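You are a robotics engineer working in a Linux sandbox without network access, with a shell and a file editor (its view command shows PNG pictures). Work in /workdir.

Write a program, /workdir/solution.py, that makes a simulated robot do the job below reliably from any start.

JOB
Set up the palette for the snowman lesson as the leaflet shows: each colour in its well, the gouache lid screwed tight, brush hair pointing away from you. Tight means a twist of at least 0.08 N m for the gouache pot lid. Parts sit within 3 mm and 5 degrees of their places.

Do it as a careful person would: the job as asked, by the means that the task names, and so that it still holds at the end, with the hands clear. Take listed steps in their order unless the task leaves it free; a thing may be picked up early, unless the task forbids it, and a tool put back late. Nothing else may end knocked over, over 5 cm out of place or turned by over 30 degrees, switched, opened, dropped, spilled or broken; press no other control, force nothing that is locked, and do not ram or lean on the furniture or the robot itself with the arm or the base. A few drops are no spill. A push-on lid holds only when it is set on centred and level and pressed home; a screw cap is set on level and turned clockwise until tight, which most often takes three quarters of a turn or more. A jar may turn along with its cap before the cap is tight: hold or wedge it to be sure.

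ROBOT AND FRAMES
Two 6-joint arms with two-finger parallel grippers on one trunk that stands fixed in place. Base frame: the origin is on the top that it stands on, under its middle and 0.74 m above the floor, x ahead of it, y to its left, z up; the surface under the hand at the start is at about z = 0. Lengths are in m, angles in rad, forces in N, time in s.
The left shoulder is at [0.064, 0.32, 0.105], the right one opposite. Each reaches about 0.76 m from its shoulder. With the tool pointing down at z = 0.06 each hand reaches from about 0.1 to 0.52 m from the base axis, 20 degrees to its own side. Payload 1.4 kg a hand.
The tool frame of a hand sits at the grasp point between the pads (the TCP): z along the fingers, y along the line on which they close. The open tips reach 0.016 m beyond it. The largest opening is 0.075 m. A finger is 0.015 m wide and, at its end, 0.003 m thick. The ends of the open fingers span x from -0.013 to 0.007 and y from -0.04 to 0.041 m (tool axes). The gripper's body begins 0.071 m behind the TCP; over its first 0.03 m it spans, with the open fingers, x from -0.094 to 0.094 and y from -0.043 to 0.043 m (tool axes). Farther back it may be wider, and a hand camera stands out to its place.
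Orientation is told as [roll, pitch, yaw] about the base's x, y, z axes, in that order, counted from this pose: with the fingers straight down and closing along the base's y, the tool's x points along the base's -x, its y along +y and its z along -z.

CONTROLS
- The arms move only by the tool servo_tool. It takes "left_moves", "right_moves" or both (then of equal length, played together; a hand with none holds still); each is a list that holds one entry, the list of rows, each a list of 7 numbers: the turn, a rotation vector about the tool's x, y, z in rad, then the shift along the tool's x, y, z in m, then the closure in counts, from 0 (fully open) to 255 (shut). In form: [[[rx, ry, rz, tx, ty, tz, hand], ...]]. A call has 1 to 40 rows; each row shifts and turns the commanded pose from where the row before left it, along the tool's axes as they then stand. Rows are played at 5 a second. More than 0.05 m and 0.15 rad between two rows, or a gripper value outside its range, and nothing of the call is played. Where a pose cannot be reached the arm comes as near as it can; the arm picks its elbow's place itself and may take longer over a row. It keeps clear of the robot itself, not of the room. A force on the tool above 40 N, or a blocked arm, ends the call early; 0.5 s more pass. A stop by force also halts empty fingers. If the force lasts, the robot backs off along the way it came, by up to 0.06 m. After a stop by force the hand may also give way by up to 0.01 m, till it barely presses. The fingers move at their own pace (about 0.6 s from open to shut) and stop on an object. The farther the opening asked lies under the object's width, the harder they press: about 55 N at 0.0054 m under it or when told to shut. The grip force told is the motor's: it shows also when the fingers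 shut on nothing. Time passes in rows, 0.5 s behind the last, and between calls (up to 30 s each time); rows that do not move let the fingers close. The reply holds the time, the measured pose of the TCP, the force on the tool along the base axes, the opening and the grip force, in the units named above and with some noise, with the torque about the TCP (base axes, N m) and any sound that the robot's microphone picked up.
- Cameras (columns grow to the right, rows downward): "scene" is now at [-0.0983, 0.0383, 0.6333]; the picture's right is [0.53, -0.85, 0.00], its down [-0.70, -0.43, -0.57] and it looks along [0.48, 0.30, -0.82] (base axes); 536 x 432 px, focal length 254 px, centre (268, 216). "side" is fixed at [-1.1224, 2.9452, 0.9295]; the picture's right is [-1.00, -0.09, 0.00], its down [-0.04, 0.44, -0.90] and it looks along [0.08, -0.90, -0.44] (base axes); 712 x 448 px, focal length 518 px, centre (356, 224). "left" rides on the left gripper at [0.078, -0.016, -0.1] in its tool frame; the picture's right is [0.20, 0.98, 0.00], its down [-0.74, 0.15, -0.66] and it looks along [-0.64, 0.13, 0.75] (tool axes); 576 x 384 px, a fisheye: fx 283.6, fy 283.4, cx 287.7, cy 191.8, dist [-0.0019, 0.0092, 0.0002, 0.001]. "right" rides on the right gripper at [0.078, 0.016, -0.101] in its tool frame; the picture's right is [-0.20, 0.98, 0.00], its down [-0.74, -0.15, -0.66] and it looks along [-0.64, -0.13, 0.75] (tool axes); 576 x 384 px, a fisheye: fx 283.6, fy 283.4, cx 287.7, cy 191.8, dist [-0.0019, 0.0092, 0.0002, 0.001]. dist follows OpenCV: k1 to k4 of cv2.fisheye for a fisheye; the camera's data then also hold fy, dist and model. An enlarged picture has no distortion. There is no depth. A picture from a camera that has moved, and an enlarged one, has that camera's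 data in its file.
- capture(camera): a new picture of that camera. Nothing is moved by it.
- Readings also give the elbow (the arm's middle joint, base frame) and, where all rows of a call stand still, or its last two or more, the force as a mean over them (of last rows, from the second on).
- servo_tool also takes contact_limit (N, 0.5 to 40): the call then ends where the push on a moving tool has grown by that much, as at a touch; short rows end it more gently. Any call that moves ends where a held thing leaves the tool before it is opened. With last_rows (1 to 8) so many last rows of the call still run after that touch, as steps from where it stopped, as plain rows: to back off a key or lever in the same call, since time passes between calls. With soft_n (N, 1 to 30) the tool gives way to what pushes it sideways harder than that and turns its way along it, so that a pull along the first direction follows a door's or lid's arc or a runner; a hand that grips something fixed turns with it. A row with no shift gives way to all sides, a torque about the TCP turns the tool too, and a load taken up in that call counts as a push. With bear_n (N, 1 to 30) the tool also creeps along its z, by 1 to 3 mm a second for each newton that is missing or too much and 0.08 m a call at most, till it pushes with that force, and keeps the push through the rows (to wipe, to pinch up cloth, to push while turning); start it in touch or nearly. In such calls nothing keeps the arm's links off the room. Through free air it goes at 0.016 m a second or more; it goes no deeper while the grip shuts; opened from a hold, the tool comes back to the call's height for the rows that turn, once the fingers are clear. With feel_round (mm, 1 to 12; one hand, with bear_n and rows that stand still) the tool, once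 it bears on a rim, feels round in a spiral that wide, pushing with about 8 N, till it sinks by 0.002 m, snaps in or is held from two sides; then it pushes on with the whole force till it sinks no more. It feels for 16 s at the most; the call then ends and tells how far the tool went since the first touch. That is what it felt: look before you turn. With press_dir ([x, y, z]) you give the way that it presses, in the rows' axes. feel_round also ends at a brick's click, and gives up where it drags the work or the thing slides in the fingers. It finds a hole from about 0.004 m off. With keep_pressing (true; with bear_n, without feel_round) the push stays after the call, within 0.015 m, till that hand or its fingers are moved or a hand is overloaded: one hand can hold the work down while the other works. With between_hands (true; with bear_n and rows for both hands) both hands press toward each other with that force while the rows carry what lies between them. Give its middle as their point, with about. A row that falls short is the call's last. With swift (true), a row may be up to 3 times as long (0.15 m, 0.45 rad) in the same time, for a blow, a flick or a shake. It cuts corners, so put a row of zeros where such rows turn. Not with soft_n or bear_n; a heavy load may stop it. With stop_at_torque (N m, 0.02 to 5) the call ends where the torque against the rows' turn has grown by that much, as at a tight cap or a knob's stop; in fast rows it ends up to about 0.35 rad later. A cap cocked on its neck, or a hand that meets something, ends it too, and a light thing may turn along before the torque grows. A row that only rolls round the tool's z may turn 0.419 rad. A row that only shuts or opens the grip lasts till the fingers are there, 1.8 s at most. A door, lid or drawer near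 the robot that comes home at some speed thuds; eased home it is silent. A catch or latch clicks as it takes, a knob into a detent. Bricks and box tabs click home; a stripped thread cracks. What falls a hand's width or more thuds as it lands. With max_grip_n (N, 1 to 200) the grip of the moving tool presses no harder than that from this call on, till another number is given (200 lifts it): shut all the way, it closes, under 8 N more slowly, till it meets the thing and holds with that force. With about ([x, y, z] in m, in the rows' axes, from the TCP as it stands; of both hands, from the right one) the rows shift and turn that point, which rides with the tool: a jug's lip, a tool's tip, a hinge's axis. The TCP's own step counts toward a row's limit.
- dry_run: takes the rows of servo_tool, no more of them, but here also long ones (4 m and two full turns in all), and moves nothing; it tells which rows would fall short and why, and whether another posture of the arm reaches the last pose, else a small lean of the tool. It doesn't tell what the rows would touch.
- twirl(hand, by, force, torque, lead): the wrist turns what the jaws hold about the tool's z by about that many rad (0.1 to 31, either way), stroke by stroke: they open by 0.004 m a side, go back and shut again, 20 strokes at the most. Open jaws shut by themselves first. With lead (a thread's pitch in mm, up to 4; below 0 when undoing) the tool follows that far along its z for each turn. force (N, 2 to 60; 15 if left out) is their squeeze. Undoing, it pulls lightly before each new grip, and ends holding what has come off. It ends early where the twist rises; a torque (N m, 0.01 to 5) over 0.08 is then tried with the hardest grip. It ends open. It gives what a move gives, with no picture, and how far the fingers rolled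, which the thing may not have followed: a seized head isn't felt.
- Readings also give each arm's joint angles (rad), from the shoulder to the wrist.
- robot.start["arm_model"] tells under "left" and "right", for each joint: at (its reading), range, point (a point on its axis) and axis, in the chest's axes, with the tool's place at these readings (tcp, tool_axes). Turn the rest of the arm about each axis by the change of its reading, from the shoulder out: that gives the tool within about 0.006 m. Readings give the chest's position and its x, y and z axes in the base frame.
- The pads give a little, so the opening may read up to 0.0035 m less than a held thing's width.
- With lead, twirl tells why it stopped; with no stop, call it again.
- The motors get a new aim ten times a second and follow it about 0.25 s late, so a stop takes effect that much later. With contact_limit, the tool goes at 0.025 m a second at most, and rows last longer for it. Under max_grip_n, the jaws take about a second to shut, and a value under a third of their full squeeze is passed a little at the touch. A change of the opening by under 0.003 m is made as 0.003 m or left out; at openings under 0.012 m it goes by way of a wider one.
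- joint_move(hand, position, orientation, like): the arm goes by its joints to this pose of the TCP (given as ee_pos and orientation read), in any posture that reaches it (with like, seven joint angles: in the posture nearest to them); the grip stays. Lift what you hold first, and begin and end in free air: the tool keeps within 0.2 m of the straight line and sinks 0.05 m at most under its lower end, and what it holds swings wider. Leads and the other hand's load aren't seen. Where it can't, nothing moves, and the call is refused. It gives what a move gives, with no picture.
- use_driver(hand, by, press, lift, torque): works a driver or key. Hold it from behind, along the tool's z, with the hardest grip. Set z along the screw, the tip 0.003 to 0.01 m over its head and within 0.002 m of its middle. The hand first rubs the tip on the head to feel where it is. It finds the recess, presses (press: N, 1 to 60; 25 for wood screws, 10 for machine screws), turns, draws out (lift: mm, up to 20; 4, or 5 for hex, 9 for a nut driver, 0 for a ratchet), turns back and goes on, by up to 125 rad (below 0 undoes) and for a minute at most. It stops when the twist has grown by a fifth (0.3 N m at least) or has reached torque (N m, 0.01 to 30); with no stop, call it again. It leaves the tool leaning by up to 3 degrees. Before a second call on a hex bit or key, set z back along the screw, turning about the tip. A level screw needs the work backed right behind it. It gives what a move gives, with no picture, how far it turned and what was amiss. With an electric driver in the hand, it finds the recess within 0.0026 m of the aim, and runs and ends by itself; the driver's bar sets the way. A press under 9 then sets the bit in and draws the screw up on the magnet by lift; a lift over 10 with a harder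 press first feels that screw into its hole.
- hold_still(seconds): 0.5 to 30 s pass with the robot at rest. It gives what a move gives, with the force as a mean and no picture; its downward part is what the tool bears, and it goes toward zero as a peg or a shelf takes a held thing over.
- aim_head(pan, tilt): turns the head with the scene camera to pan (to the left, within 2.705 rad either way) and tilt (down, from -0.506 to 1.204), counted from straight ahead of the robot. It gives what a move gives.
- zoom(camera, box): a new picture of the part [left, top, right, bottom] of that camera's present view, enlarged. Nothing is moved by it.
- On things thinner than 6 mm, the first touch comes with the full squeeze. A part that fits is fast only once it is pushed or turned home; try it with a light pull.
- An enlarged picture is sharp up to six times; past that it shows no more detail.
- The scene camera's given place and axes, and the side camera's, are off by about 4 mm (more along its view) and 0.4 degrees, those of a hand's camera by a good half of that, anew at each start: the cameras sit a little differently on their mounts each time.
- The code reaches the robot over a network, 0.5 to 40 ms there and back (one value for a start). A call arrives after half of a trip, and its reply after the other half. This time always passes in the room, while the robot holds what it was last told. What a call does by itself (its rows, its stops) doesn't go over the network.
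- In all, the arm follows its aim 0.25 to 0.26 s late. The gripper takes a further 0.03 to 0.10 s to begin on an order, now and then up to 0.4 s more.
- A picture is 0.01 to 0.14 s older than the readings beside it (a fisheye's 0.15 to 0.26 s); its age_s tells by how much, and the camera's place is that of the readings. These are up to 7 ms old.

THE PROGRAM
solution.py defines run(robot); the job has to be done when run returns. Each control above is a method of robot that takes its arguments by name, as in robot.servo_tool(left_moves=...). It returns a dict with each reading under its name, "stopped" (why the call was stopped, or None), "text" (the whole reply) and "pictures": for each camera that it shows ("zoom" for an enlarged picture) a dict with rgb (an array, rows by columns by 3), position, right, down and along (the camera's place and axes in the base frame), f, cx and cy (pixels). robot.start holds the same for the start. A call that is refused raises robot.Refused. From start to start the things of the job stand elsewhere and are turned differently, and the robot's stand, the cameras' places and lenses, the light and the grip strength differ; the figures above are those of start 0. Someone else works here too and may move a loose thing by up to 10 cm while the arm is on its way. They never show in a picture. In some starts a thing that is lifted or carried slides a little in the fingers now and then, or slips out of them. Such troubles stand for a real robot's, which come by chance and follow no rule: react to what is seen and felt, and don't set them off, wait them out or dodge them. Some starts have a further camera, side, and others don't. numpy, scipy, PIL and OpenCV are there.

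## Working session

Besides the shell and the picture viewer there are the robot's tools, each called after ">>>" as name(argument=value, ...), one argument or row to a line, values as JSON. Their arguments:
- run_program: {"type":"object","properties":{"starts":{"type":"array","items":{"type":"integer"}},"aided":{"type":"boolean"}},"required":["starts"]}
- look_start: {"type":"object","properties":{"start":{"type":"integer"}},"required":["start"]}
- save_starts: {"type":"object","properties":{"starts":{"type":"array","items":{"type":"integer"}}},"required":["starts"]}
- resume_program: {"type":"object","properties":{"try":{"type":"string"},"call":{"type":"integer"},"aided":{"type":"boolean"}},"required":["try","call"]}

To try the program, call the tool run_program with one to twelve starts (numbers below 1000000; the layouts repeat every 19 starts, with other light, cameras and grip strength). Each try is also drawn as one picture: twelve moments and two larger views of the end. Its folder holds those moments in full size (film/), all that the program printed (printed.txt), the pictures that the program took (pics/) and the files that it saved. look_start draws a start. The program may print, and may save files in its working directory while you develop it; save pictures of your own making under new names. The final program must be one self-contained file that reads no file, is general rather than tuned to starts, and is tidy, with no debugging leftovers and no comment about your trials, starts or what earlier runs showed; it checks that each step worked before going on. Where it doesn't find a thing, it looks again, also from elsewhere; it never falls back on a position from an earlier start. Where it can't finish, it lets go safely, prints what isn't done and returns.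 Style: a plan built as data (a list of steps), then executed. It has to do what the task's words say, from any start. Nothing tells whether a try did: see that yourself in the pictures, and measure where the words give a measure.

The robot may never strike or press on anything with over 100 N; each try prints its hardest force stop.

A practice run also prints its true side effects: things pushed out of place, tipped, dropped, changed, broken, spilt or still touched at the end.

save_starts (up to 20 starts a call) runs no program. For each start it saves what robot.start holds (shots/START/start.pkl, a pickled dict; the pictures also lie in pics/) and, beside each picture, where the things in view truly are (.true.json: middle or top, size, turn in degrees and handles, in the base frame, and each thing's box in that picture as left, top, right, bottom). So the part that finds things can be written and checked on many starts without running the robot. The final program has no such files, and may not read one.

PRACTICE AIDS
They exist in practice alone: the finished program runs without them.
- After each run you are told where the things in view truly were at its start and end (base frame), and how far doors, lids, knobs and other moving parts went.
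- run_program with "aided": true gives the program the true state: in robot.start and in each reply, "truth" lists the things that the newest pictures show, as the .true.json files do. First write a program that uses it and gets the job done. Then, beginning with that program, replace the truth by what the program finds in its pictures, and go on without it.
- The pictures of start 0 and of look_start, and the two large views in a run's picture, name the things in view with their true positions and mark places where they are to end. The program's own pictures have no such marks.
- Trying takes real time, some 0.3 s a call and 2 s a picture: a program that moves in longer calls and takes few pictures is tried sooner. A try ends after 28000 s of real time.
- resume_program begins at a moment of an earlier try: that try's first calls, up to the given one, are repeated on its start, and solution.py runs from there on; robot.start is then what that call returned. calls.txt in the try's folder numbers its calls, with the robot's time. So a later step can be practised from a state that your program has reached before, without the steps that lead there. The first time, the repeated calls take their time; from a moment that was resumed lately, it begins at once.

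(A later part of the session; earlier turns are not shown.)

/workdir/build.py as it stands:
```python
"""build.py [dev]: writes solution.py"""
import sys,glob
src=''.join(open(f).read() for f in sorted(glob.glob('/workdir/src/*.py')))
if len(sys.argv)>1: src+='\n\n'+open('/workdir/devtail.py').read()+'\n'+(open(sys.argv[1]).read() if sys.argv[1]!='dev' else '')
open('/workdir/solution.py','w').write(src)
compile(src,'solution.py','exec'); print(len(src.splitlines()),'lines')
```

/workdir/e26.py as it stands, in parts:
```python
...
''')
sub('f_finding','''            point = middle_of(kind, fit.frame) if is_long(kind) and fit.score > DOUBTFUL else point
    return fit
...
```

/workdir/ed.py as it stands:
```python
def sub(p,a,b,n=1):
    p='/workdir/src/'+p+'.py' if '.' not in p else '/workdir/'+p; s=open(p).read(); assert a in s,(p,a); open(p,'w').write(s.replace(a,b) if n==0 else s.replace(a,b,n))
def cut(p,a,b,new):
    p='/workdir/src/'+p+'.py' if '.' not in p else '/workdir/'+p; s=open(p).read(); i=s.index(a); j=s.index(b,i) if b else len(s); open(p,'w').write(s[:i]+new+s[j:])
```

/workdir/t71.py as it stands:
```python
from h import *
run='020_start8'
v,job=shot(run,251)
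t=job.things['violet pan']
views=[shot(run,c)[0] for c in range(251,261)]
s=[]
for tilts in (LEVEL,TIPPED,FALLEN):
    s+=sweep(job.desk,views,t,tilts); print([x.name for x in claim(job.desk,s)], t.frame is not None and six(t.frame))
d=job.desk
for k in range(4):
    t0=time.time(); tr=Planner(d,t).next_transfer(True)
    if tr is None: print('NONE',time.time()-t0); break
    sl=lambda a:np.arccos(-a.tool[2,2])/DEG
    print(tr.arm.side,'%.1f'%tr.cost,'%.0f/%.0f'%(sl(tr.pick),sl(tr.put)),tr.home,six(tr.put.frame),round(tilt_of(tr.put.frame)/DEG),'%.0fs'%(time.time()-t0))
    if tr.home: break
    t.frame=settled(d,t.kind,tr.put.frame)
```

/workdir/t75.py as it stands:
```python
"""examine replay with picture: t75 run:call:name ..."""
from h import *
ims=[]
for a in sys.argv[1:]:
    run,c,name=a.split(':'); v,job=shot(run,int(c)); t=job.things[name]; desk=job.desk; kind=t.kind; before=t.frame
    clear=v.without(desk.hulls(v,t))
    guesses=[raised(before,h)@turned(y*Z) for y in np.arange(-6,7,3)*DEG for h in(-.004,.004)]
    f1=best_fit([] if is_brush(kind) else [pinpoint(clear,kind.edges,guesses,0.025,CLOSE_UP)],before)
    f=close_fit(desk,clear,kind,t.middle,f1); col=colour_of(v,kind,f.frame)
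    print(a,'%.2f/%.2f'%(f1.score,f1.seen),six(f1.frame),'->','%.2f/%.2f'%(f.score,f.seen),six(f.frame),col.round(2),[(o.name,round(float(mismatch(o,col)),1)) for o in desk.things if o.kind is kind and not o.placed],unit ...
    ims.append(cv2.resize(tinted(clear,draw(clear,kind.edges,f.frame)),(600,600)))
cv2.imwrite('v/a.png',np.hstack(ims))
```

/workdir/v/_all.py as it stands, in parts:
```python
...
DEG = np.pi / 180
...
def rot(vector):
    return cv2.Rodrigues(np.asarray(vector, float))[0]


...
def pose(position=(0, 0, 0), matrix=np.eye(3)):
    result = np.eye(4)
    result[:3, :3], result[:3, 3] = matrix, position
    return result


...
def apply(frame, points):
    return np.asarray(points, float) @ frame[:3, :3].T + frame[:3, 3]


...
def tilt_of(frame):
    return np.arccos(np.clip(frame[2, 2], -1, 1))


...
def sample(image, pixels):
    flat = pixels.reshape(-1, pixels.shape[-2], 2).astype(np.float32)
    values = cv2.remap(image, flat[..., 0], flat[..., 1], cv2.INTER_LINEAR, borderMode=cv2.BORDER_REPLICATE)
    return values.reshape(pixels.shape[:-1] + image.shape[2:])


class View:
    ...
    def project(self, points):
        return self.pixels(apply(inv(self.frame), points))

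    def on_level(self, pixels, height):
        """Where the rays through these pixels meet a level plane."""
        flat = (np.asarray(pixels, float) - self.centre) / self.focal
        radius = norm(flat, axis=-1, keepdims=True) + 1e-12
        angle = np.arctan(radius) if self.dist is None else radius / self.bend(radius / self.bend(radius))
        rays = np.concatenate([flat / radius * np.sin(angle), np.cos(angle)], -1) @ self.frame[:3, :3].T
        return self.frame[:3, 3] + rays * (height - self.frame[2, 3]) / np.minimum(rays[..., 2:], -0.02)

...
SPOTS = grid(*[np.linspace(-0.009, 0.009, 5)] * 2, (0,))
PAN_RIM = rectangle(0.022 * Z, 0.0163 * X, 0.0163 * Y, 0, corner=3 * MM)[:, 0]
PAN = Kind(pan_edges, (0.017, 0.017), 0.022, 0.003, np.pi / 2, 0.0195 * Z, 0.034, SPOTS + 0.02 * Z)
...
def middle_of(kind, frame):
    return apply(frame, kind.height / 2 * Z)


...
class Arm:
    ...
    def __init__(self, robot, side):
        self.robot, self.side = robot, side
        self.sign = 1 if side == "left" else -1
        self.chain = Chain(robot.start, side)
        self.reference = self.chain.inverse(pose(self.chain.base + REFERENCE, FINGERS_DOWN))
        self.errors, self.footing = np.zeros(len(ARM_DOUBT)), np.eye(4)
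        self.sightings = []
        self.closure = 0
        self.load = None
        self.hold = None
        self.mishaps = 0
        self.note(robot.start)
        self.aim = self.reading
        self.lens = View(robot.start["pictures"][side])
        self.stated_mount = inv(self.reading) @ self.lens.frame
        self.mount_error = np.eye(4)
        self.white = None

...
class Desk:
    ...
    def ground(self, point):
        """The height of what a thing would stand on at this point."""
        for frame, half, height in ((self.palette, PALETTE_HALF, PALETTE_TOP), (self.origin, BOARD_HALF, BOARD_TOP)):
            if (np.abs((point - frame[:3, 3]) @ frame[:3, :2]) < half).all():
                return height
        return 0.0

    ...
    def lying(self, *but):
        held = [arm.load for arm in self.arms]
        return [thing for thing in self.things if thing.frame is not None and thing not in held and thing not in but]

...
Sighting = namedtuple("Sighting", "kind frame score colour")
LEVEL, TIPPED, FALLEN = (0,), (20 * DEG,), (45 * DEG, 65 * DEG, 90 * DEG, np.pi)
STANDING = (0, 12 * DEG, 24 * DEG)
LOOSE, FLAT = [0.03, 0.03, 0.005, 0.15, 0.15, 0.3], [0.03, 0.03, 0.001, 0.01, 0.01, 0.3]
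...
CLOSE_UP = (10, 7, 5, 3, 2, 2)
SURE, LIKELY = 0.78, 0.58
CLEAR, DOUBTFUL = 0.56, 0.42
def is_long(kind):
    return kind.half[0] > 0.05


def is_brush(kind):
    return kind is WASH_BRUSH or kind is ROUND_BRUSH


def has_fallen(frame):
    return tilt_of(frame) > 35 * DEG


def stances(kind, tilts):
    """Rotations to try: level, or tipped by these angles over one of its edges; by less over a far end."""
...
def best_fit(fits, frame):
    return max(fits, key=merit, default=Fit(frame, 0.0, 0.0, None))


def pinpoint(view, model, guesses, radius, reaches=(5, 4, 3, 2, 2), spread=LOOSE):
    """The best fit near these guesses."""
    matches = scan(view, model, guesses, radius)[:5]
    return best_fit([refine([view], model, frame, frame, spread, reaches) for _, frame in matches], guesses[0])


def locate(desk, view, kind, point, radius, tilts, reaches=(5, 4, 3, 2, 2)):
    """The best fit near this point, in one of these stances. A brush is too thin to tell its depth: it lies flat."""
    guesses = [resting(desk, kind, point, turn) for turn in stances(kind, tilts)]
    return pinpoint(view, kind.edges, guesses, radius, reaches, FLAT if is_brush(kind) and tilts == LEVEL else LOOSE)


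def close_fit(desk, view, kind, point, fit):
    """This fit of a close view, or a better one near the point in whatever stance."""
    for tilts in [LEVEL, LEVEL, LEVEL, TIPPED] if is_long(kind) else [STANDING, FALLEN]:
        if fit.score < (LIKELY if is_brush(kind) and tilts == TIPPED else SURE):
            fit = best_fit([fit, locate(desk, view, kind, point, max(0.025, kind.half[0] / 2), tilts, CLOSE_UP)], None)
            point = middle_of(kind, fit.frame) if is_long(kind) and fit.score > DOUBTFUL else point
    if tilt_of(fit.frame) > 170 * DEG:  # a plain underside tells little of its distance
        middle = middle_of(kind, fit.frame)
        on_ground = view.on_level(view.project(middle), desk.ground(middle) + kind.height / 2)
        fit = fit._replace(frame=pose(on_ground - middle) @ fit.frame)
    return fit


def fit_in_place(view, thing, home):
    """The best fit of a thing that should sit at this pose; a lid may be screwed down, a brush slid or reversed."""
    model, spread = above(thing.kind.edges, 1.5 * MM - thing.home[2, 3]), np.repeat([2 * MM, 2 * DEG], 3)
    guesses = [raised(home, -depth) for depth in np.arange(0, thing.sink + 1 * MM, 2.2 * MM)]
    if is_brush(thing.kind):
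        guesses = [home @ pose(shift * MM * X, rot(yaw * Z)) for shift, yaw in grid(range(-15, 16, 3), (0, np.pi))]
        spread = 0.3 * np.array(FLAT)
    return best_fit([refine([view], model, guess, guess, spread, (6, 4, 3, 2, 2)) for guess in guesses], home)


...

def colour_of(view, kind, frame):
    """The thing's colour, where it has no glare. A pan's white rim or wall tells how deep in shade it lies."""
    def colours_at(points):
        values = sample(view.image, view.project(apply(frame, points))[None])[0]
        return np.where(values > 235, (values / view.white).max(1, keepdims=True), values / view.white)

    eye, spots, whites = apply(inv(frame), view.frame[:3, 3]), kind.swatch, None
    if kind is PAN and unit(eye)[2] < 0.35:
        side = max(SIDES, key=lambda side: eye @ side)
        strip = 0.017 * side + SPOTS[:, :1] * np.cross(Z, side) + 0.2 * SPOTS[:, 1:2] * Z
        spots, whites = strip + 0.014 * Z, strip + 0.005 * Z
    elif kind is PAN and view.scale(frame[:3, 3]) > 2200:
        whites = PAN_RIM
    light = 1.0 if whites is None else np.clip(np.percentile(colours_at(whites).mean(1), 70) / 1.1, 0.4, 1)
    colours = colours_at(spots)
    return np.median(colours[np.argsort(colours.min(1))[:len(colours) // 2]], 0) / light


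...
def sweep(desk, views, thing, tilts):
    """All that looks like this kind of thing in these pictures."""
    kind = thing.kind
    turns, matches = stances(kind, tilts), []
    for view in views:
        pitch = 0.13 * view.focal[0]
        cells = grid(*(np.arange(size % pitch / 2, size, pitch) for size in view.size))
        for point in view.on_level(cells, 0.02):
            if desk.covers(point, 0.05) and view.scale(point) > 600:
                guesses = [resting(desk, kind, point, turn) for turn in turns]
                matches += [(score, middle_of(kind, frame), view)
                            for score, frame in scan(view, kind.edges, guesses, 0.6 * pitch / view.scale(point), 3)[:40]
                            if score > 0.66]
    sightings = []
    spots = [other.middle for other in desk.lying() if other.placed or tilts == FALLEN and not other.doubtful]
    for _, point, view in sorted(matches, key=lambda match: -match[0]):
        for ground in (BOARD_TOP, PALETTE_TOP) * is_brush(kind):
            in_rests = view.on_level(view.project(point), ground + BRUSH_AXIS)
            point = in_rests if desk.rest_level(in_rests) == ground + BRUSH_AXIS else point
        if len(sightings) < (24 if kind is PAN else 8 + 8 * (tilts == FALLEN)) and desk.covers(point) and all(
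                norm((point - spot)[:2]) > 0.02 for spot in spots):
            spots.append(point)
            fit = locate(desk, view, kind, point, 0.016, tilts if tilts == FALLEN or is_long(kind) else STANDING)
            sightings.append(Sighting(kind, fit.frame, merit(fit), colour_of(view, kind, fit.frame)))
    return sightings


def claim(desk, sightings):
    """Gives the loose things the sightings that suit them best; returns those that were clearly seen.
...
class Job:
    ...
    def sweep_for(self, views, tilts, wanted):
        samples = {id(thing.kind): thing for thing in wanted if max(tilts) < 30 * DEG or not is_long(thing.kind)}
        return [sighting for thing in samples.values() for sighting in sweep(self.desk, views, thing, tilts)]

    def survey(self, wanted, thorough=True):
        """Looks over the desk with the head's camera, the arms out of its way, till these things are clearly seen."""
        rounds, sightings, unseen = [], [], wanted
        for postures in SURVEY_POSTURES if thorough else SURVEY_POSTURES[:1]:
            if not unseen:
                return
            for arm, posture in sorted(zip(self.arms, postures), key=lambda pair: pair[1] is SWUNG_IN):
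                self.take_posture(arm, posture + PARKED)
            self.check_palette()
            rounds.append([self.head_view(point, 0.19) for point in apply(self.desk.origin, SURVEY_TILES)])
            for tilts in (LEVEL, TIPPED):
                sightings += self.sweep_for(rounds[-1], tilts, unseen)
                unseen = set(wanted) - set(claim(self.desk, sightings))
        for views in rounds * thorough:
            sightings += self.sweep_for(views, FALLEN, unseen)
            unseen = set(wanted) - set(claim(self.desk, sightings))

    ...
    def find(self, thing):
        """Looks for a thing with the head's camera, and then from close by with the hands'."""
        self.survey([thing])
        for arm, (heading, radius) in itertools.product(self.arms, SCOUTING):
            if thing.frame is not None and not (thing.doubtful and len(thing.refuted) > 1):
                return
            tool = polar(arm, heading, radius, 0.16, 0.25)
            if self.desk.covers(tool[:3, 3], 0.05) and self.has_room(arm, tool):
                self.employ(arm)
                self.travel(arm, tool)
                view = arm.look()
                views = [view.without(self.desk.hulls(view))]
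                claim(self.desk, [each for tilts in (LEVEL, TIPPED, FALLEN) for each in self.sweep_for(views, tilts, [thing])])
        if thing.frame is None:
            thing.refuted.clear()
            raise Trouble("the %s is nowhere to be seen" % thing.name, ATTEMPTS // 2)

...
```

View /workdir/v/a.png

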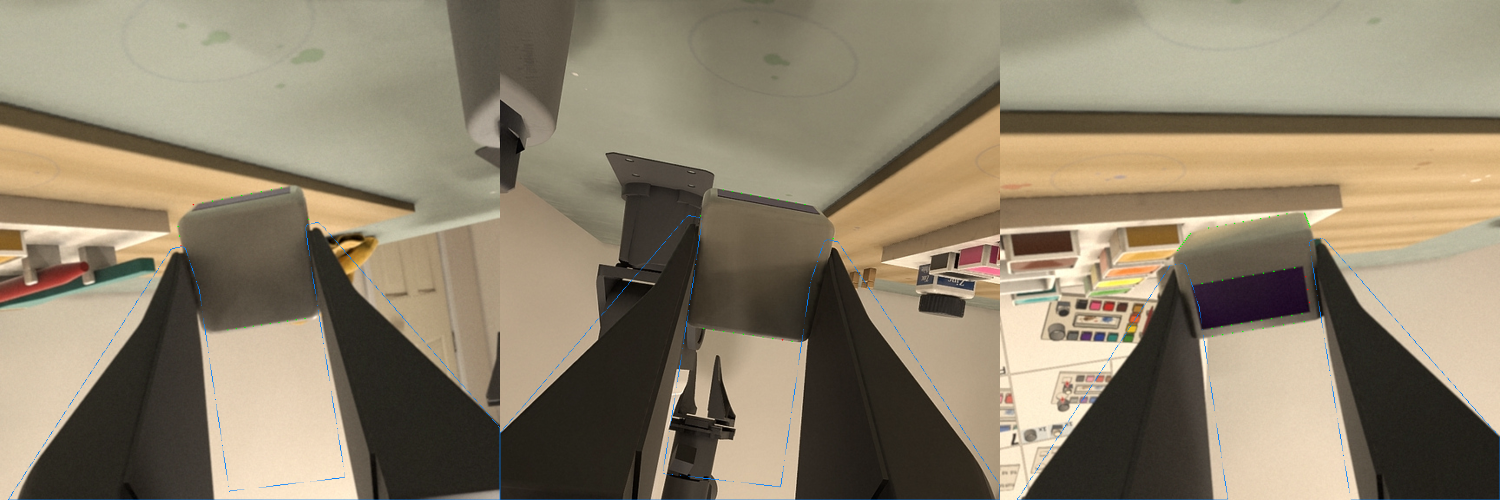

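```bash
cd /workdir && export OMP_NUM_THREADS=1 && cat > e27.py <<'EOF'
from ed import *
cut('f_finding','def close_fit','def fit_in_place','''def vetted(desk, view, fit):
    """The plain underside of a pan has to be white. It tells little of its distance, so it is put on the ground."""
    if tilt_of(fit.frame) < 165 * DEG:
        return fit
    middle = middle_of(PAN, fit.frame)
    on_ground = view.on_level(view.project(middle), desk.ground(middle) + PAN.height / 2)
    white = colour_of(view, PAN, fit.frame @ pose(PAN.height * Z, rot(np.pi * X))).min() > 0.8
    return fit._replace(frame=pose(on_ground - middle) @ fit.frame, score=fit.score * white)


def close_fit(desk, view, kind, point, fit):
    """This fit of a close view, or a better one near the point in whatever stance."""
    fit = vetted(desk, view, fit)
    for tilts in [LEVEL, LEVEL, LEVEL, TIPPED] if is_long(kind) else [STANDING, FALLEN] + [INVERTED] * (kind is PAN):
        if fit.score < (LIKELY if is_brush(kind) and tilts == TIPPED else SURE):
            fit = best_fit([fit, locate(desk, view, kind, point, max(0.025, kind.half[0] / 2), tilts, CLOSE_UP)], None)
            point = middle_of(kind, fit.frame) if is_long(kind) and fit.score > DOUBTFUL else point
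    return fit


''')
sub('f_finding','LEVEL, TIPPED, FALLEN = (0,), (20 * DEG,), (45 * DEG, 65 * DEG, 90 * DEG, np.pi)','LEVEL, TIPPED, FALLEN, INVERTED = (0,), (20 * DEG,), (45 * DEG, 65 * DEG, 90 * DEG), (np.pi,)')
sub('f_finding','''    return pinpoint(view, kind.edges, guesses, radius, reaches, FLAT if is_brush(kind) and tilts == LEVEL else LOOSE)
''','''    spread = FLAT if is_brush(kind) and tilts == LEVEL else LOOSE
    return vetted(desk, view, pinpoint(view, kind.edges, guesses, radius, reaches, spread))
''')
sub('f_finding','''    sightings = []
    spots = [other.middle for other in desk.lying() if other.placed or tilts == FALLEN and not other.doubtful]
''','''    spots = [other.middle for other in desk.lying() if other.placed or fallen and not other.doubtful]
''')
sub('f_finding','''    kind = thing.kind
    turns, matches = stances(kind, tilts), []
''','''    kind, fallen = thing.kind, tilts in (FALLEN, INVERTED)
    turns, matches, sightings = stances(kind, tilts), [], []
''')
sub('f_finding','8 + 8 * (tilts == FALLEN)','8 + 8 * fallen')
sub('f_finding','tilts if tilts == FALLEN or is_long(kind) else STANDING','tilts if fallen or is_long(kind) else STANDING')
sub('f_finding','''    fit = vetted(desk, view, fit)
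    for tilts in [LEVEL, LEVEL, LEVEL, TIPPED] if is_long(kind) else [STANDING, FALLEN] + [INVERTED] * (kind is PAN):
''','''    fit = vetted(desk, view, fit)
    for tilts in [LEVEL, LEVEL, LEVEL, TIPPED] if is_long(kind) else [STANDING] + falls_of(kind):
''')
sub('f_finding','''def has_fallen''','''def falls_of(kind):
    """The stances in which a thing is looked for after a fall."""
    return [] if is_long(kind) else [FALLEN] + [INVERTED] * (kind is PAN)


def has_fallen''')
sub('i_job','''        samples = {id(thing.kind): thing for thing in wanted if max(tilts) < 30 * DEG or not is_long(thing.kind)}
''','''        samples = {id(thing.kind): thing for thing in wanted if tilts in [LEVEL, TIPPED] + falls_of(thing.kind)}
''')
sub('i_job','''        for views in rounds * thorough:
            sightings += self.sweep_for(views, FALLEN, unseen)
''','''        for views in rounds * thorough:
            sightings += self.sweep_for(views, FALLEN, unseen) + self.sweep_for(views, INVERTED, unseen)
''')
sub('i_job','''                claim(self.desk, [each for tilts in (LEVEL, TIPPED, FALLEN) for each in self.sweep_for(views, tilts, [thing])])
''','''                claim(self.desk, [sighting for tilts in (LEVEL, TIPPED, FALLEN, INVERTED)
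                                  for sighting in self.sweep_for(views, tilts, [thing])])
''')
sub('t71.py','(LEVEL,TIPPED,FALLEN)','(LEVEL,TIPPED,FALLEN,INVERTED)')
EOF
python e27.py; python t75.py "022_start8:1099:violet pan" "022_start8:463:violet pan" "022_start8:1096:violet pan" "022_start8:1204:violet pan" "022_start8:1253:violet pan"; python t71.py
```

```text
022_start8:1099:violet pan 1.00/1.00 (114.1 -12.2 25.8 | -39.8 -174.9 0.5) -> 1.00/1.00 (114.2 -12.5 22.0 | -39.8 -174.9 0.5) [1.17 1.16 1.17] [('violet pan', 2.5)] [ 0.08  0.04 -1.  ]
022_start8:463:violet pan 0.92/1.00 (143.0 -93.3 25.5 | 137.9 106.1 -4.5) -> 0.92/1.00 (143.2 -94.0 21.9 | 137.9 106.1 -4.5) [1.19 1.17 1.18] [('violet pan', 2.5), ('grey pan', 1.5), ('sienna pan', 3.0), ('red pan', 2.4), ('rose pan', 2.1), ('black pan', 3.4)] [ 0.07 -0.07 -0.99]
022_start8:1096:violet pan 0.30/1.00 (111.7 -18.6 12.9 | 35.1 105.5 117.3) -> 0.91/1.00 (116.9 -18.4 22.0 | -152.3 -95.6 0.3) [0.41 0.25 0.54] [('violet pan', 0.7)] [ 0.74 -0.6  -0.31]
022_start8:1204:violet pan 0.96/1.00 (189.8 73.9 27.5 | 123.9 128.3 -0.4) -> 0.96/1.00 (189.2 73.4 31.0 | 123.9 128.3 -0.4) [0.93 0.87 0.83] [('violet pan', 2.3)] [-0.16 -0.16 -0.98]
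022_start8:1253:violet pan 0.24/1.00 (120.3 30.8 18.4 | 88.8 27.2 34.9) -> 0.74/1.00 (117.7 19.9 15.1 | 77.4 61.2 60.6) [0.48 0.25 0.71] [('violet pan', 0.1)] [-0.19  0.94  0.27]
['grey pan', 'sienna pan', 'red pan', 'rose pan', 'black pan'] False
['grey pan', 'sienna pan', 'red pan', 'rose pan', 'black pan'] False
['grey pan', 'sienna pan', 'red pan', 'rose pan', 'black pan'] False
['violet pan', 'grey pan', 'sienna pan', 'red pan', 'rose pan', 'black pan'] (146.7 -95.6 22.0 | 177.8 -23.3 5.3)Traceback (most recent call last):
  File "/workdir/t71.py", line 11, in <module>
    t0=time.time(); tr=Planner(d,t).next_transfer(True)
                       ~~~~~~~~~~~~~~~~~~~~~~~~~~^^^^^^
  File "/workdir/v/_all.py", line 1503, in next_transfer
    best = self.best_of(picks, homeward)
  File "/workdir/v/_all.py", line 1493, in best_of
    tilts = [0] + [ROCKING] * has_fallen(self.thing.frame)
                  ~~~~~~~~~~^~~~~~~~~~~~~~~~~~~~~~~~~~~~~~
TypeError: can't multiply sequence by non-int of type 'numpy.bool'
```

```bash
cd /workdir && export OMP_NUM_THREADS=1 && cat > e28.py <<'EOF'
from ed import *
sub('f_finding','return tilt_of(frame) > 35 * DEG','return bool(tilt_of(frame) > 35 * DEG)')
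sub('f_finding','''    white = colour_of(view, PAN, fit.frame @ pose(PAN.height * Z, rot(np.pi * X))).min() > 0.8
''','''    face, rim = (colours_at(view, fit.frame, points).min(1) for points in (SPOTS, PAN_RIM * [1, 1, 0]))
    white = np.median(face) > 0.8 * np.percentile(rim, 70)
''')
sub('f_finding','''def colour_of(view, kind, frame):
    """The thing's colour, where it has no glare. A pan's white rim or wall tells how deep in shade it lies."""
    def colours_at(points):
        values = sample(view.image, view.project(apply(frame, points))[None])[0]
        return np.where(values > 235, (values / view.white).max(1, keepdims=True), values / view.white)

''','''def colours_at(view, frame, points):
    values = sample(view.image, view.project(apply(frame, points))[None])[0]
    return np.where(values > 235, (values / view.white).max(1, keepdims=True), values / view.white)


def colour_of(view, kind, frame):
    """The thing's colour, where it has no glare. A pan's white rim or wall tells how deep in shade it lies."""
''')
sub('f_finding','''    light = 1.0 if whites is None else np.clip(np.percentile(colours_at(whites).mean(1), 70) / 1.1, 0.4, 1)
    colours = colours_at(spots)
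''','''    light = 1 if whites is None else np.clip(np.percentile(colours_at(view, frame, whites).mean(1), 70) / 1.1, 0.4, 1)
    colours = colours_at(view, frame, spots)
''')
EOF
python e28.py; python t75.py "022_start8:1099:violet pan" "022_start8:463:violet pan" "022_start8:1096:violet pan" "022_start8:1204:violet pan" | cut -c1-120; python t71.py | tail -4; (timeout 560 python t14.py > v/o14.txt; cat v/o14.txt)
```

```text
022_start8:1099:violet pan 1.00/1.00 (114.1 -12.2 25.8 | -39.8 -174.9 0.5) -> 1.00/1.00 (114.2 -12.5 22.0 | -39.8 -174.9
022_start8:463:violet pan 0.92/1.00 (143.0 -93.3 25.5 | 137.9 106.1 -4.5) -> 0.92/1.00 (143.2 -94.0 21.9 | 137.9 106.1 -
022_start8:1096:violet pan 0.30/1.00 (111.7 -18.6 12.9 | 35.1 105.5 117.3) -> 0.91/1.00 (116.9 -18.4 22.0 | -152.3 -95.6
022_start8:1204:violet pan 0.96/1.00 (189.8 73.9 27.5 | 123.9 128.3 -0.4) -> 0.96/1.00 (189.2 73.4 31.0 | 123.9 128.3 -0
['violet pan', 'grey pan', 'sienna pan', 'red pan', 'rose pan', 'black pan'] (146.7 -95.6 22.0 | 177.8 -23.3 5.3)
right 8.7 17/50 False (103.8 -50.1 23.5 | -130.4 -34.9 -91.3) 110 6s
left 3.1 30/40 False (142.8 -41.1 5.8 | 15.7 -15.7 89.0) 20 3s
right 0.0 0/0 True (425.3 -161.7 14.0 | 0.0 0.0 -89.8) 0 0s
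0 0 leaf:l0/0 lemo:l30/30>l0/0 oran:l0/0 ochr:l10/10 turq:l20/20 coba:l0/0 viol:l0/0 grey:l10/10 sien:l0/0 red:l0/0 rose:l0/0* blac:l30/30>l0/0 dish:l0/0 pot:l24/40>l0/0 dipp:r20/20>l0/0 teal:l10/10 redb:l20/20 28s
1 0 leaf:l0/0 lemo:l30/30>l0/0 oran:l0/0 ochr:l10/10 turq:l20/20 coba:l0/0 viol:l0/0 grey:l10/10 sien:l0/0 red:l0/0 rose:l0/0 blac:l37/40*!2.0~>l0/0 dish:l0/0 pot:l0/0 dipp:l20/20 teal:l10/10 redb:l20/20 16s
2 -0.4 leaf:l20/20 lemo:l10/10 oran:r0/0 ochr:l0/0 turq:l10/10>r0/0 coba:l0/0>r0/0 viol:l0/0>r0/0 grey:l28/40>r0/0 sien:l10/10 red:l0/0 rose:r0/0 blac:l4/20>r0/0 dish:r0/0 pot:l0/0>r0/0 dipp:r10/10 teal:r10/10 redb:r0/0 18s
3 -0.4 leaf:l20/20 lemo:l10/10 oran:l10/10 ochr:l0/0 turq:l12/20>r0/0 coba:l0/0>r0/0 viol:r10/10 grey:l10/10>r0/0 sien:r0/0 red:l10/10 rose:r0/0 blac:l0/0>r0/0 dish:r0/0 pot:r17/10*!1.9 dipp:r0/0 teal:r10/10 redb:r0/0 22s
4 0 leaf:l0/0 lemo:l40/40>l0/0 oran:l0/0 ochr:l0/0 turq:l20/20 coba:l0/0 viol:l0/0 grey:l20/20 sien:l0/0 red:l0/0 rose:l0/0 blac:l20/20 dish:l0/0 pot:l0/0 dipp:l0/0 teal:l10/10 redb:l20/20 7s
5 -0.5 leaf:r0/0 lemo:l0/0>r0/0 oran:r0/0 ochr:r10/10 turq:l4/20>r0/0 coba:r0/0 viol:r0/0 grey:l10/10>r0/0 sien:r20/20 red:l20/20>r0/0 rose:r0/0 blac:l0/0>r0/0 dish:r0/0 pot:r10/10 dipp:r10/10 teal:r0/0 redb:r0/0 17s
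6 0 leaf:l10/10 lemo:l0/0 oran:l10/10 ochr:l40/40>l0/0 turq:l20/20 coba:l0/0 viol:l0/0 grey:l20/20 sien:l0/0 red:l30/30>l0/0 rose:l0/0 blac:l20/20 dish:l0/0 pot:l0/0 dipp:l20/20 teal:l10/10 redb:l20/20 8s
7 -0.1 leaf:l0/0 lemo:l30/30>l0/0 oran:l0/0 ochr:l10/10 turq:l0/0 coba:l0/0 viol:l0/0 grey:l10/10 sien:l0/0 red:l0/0 rose:l11/10*!1.8 blac:l10/10 dish:l10/10 pot:l19/0 dipp:r10/10 teal:l40/40 redb:r0/0>l0/0 14s
8 -0.4 leaf:l20/20 lemo:l22/40>r0/0 oran:r0/0 ochr:l0/0 turq:l8/10*>r0/0 coba:l10/20*!1.6>r0/0 viol:r0/0 grey:l5/20>r0/0 sien:l10/10 red:l0/0 rose:r0/0 blac:l0/0>r0/0 dish:r0/0 pot:r0/0 dipp:r10/10 teal:r10/10 redb:r0/0 25s
9 -0.1 leaf:l0/0 lemo:l20/20 oran:l0/0 ochr:l10/10 turq:l23/40>l0/0 coba:l0/0 viol:l13/0*!1.6 grey:l10/10 sien:l0/0 red:l0/0 rose:l0/0 blac:l0/0 dish:l10/10 pot:l0/0 dipp:r10/10 teal:l40/40 redb:r0/0>l0/0 17s
10 -0.5 leaf:r0/0 lemo:l0/0>r0/0 oran:r0/0 ochr:l23/0 turq:l20/20>r0/0 coba:r20/20 viol:r10/10 grey:l23/40>r0/0 sien:r20/20 red:l10/10>r0/0 rose:r0/0 blac:l0/0>r0/0 dish:r0/0 pot:r0/0 dipp:r0/0 teal:r0/0 redb:r0/0 17s
11 -0.4 leaf:l20/20 lemo:l10/10 oran:l10/10 ochr:l30/40>r0/0 turq:l0/0>r0/0 coba:r30/30>r0/0 viol:l0/0>r0/0 grey:l0/0>r0/0 sien:l10/10 red:l0/0 rose:r0/0 blac:l5/20>r0/0 dish:r0/0 pot:l0/0>r0/0 dipp:r0/0 teal:r10/10 redb:r0/0 21s
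12 -0.5 leaf:r20/20 lemo:l21/40>r0/0 oran:r0/0 ochr:r10/10 turq:l20/20>r0/0 coba:r0/0 viol:r20/20 grey:l0/0>r0/0 sien:r10/10 red:l10/10>r0/0 rose:r0/0 blac:l0/0>r0/0 dish:r0/0 pot:r0/0 dipp:r0/0 teal:r0/0 redb:r0/0 16s
13 -0.6 leaf:r0/0 lemo:l10/10>r0/0 oran:r0/0 ochr:r10/10 turq:l10/10>r0/0 coba:r0/0 viol:r0/0 grey:l20/20>r0/0 sien:r0/0 red:r0/0 rose:r12/0*!1.6 blac:l0/0>r0/0 dish:r0/0 pot:r0/0 dipp:r10/10 teal:r10/10 redb:r20/20 23s
14 -0.4 leaf:l20/20 lemo:l33/50>l10/10 oran:r0/0 ochr:l0/0 turq:l10/10>r0/0 coba:r0/0 viol:r0/0 grey:l0/0>r0/0 sien:l10/10 red:l0/0 rose:r0/0 blac:l0/0>r0/0 dish:r0/0 pot:l12/0*!1.9>r0/0 dipp:r0/0 teal:r10/10 redb:r0/0 22s
15 -0.35 leaf:l13/10*!2.2 lemo:l10/10 oran:l0/0 ochr:l0/0 turq:l26/40>r10/10 coba:r10/10 viol:l0/0>r0/0 grey:l0/0>r0/0 sien:l0/0 red:l10/10 rose:l2/0* blac:l20/20 dish:r10/10 pot:r20/20 dipp:r0/0 teal:r20/20 redb:r10/10 23s
16 -0.5 leaf:r0/0 lemo:l3/20>r0/0 oran:r0/0 ochr:l0/0 turq:l22/40>r0/0 coba:r0/0 viol:r16/0 grey:l21/40>r0/0 sien:r20/20 red:r20/20 rose:r21/0 blac:l0/0>r0/0 dish:r0/0 pot:r0/0 dipp:r20/20 teal:r0/0 redb:r0/0 12s
17 -0.4 leaf:l20/20 lemo:l10/10 oran:r0/0 ochr:l0/0 turq:l0/0>r0/0 coba:l0/0>r0/0 viol:r0/0 grey:l0/0>r0/0 sien:l10/10 red:l0/0 rose:l20/20 blac:l0/0>r0/0 dish:r0/0 pot:r0/0 dipp:r0/0 teal:r10/10 redb:r0/0 16s
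18 -0.5 leaf:r0/0 lemo:r20/20 oran:r0/0 ochr:l0/0 turq:l0/0>r0/0 coba:r0/0 viol:r0/0 grey:l0/0>r0/0 sien:r10/10 red:l10/30>r0/0 rose:r0/0 blac:l10/10>r0/0 dish:r0/0 pot:r0/0 dipp:r0/0 teal:r0/0 redb:r0/0 16s
```

```bash
cd /workdir && python build.py dev && cp -r src v/src_run023
```

```text
2283 lines
```

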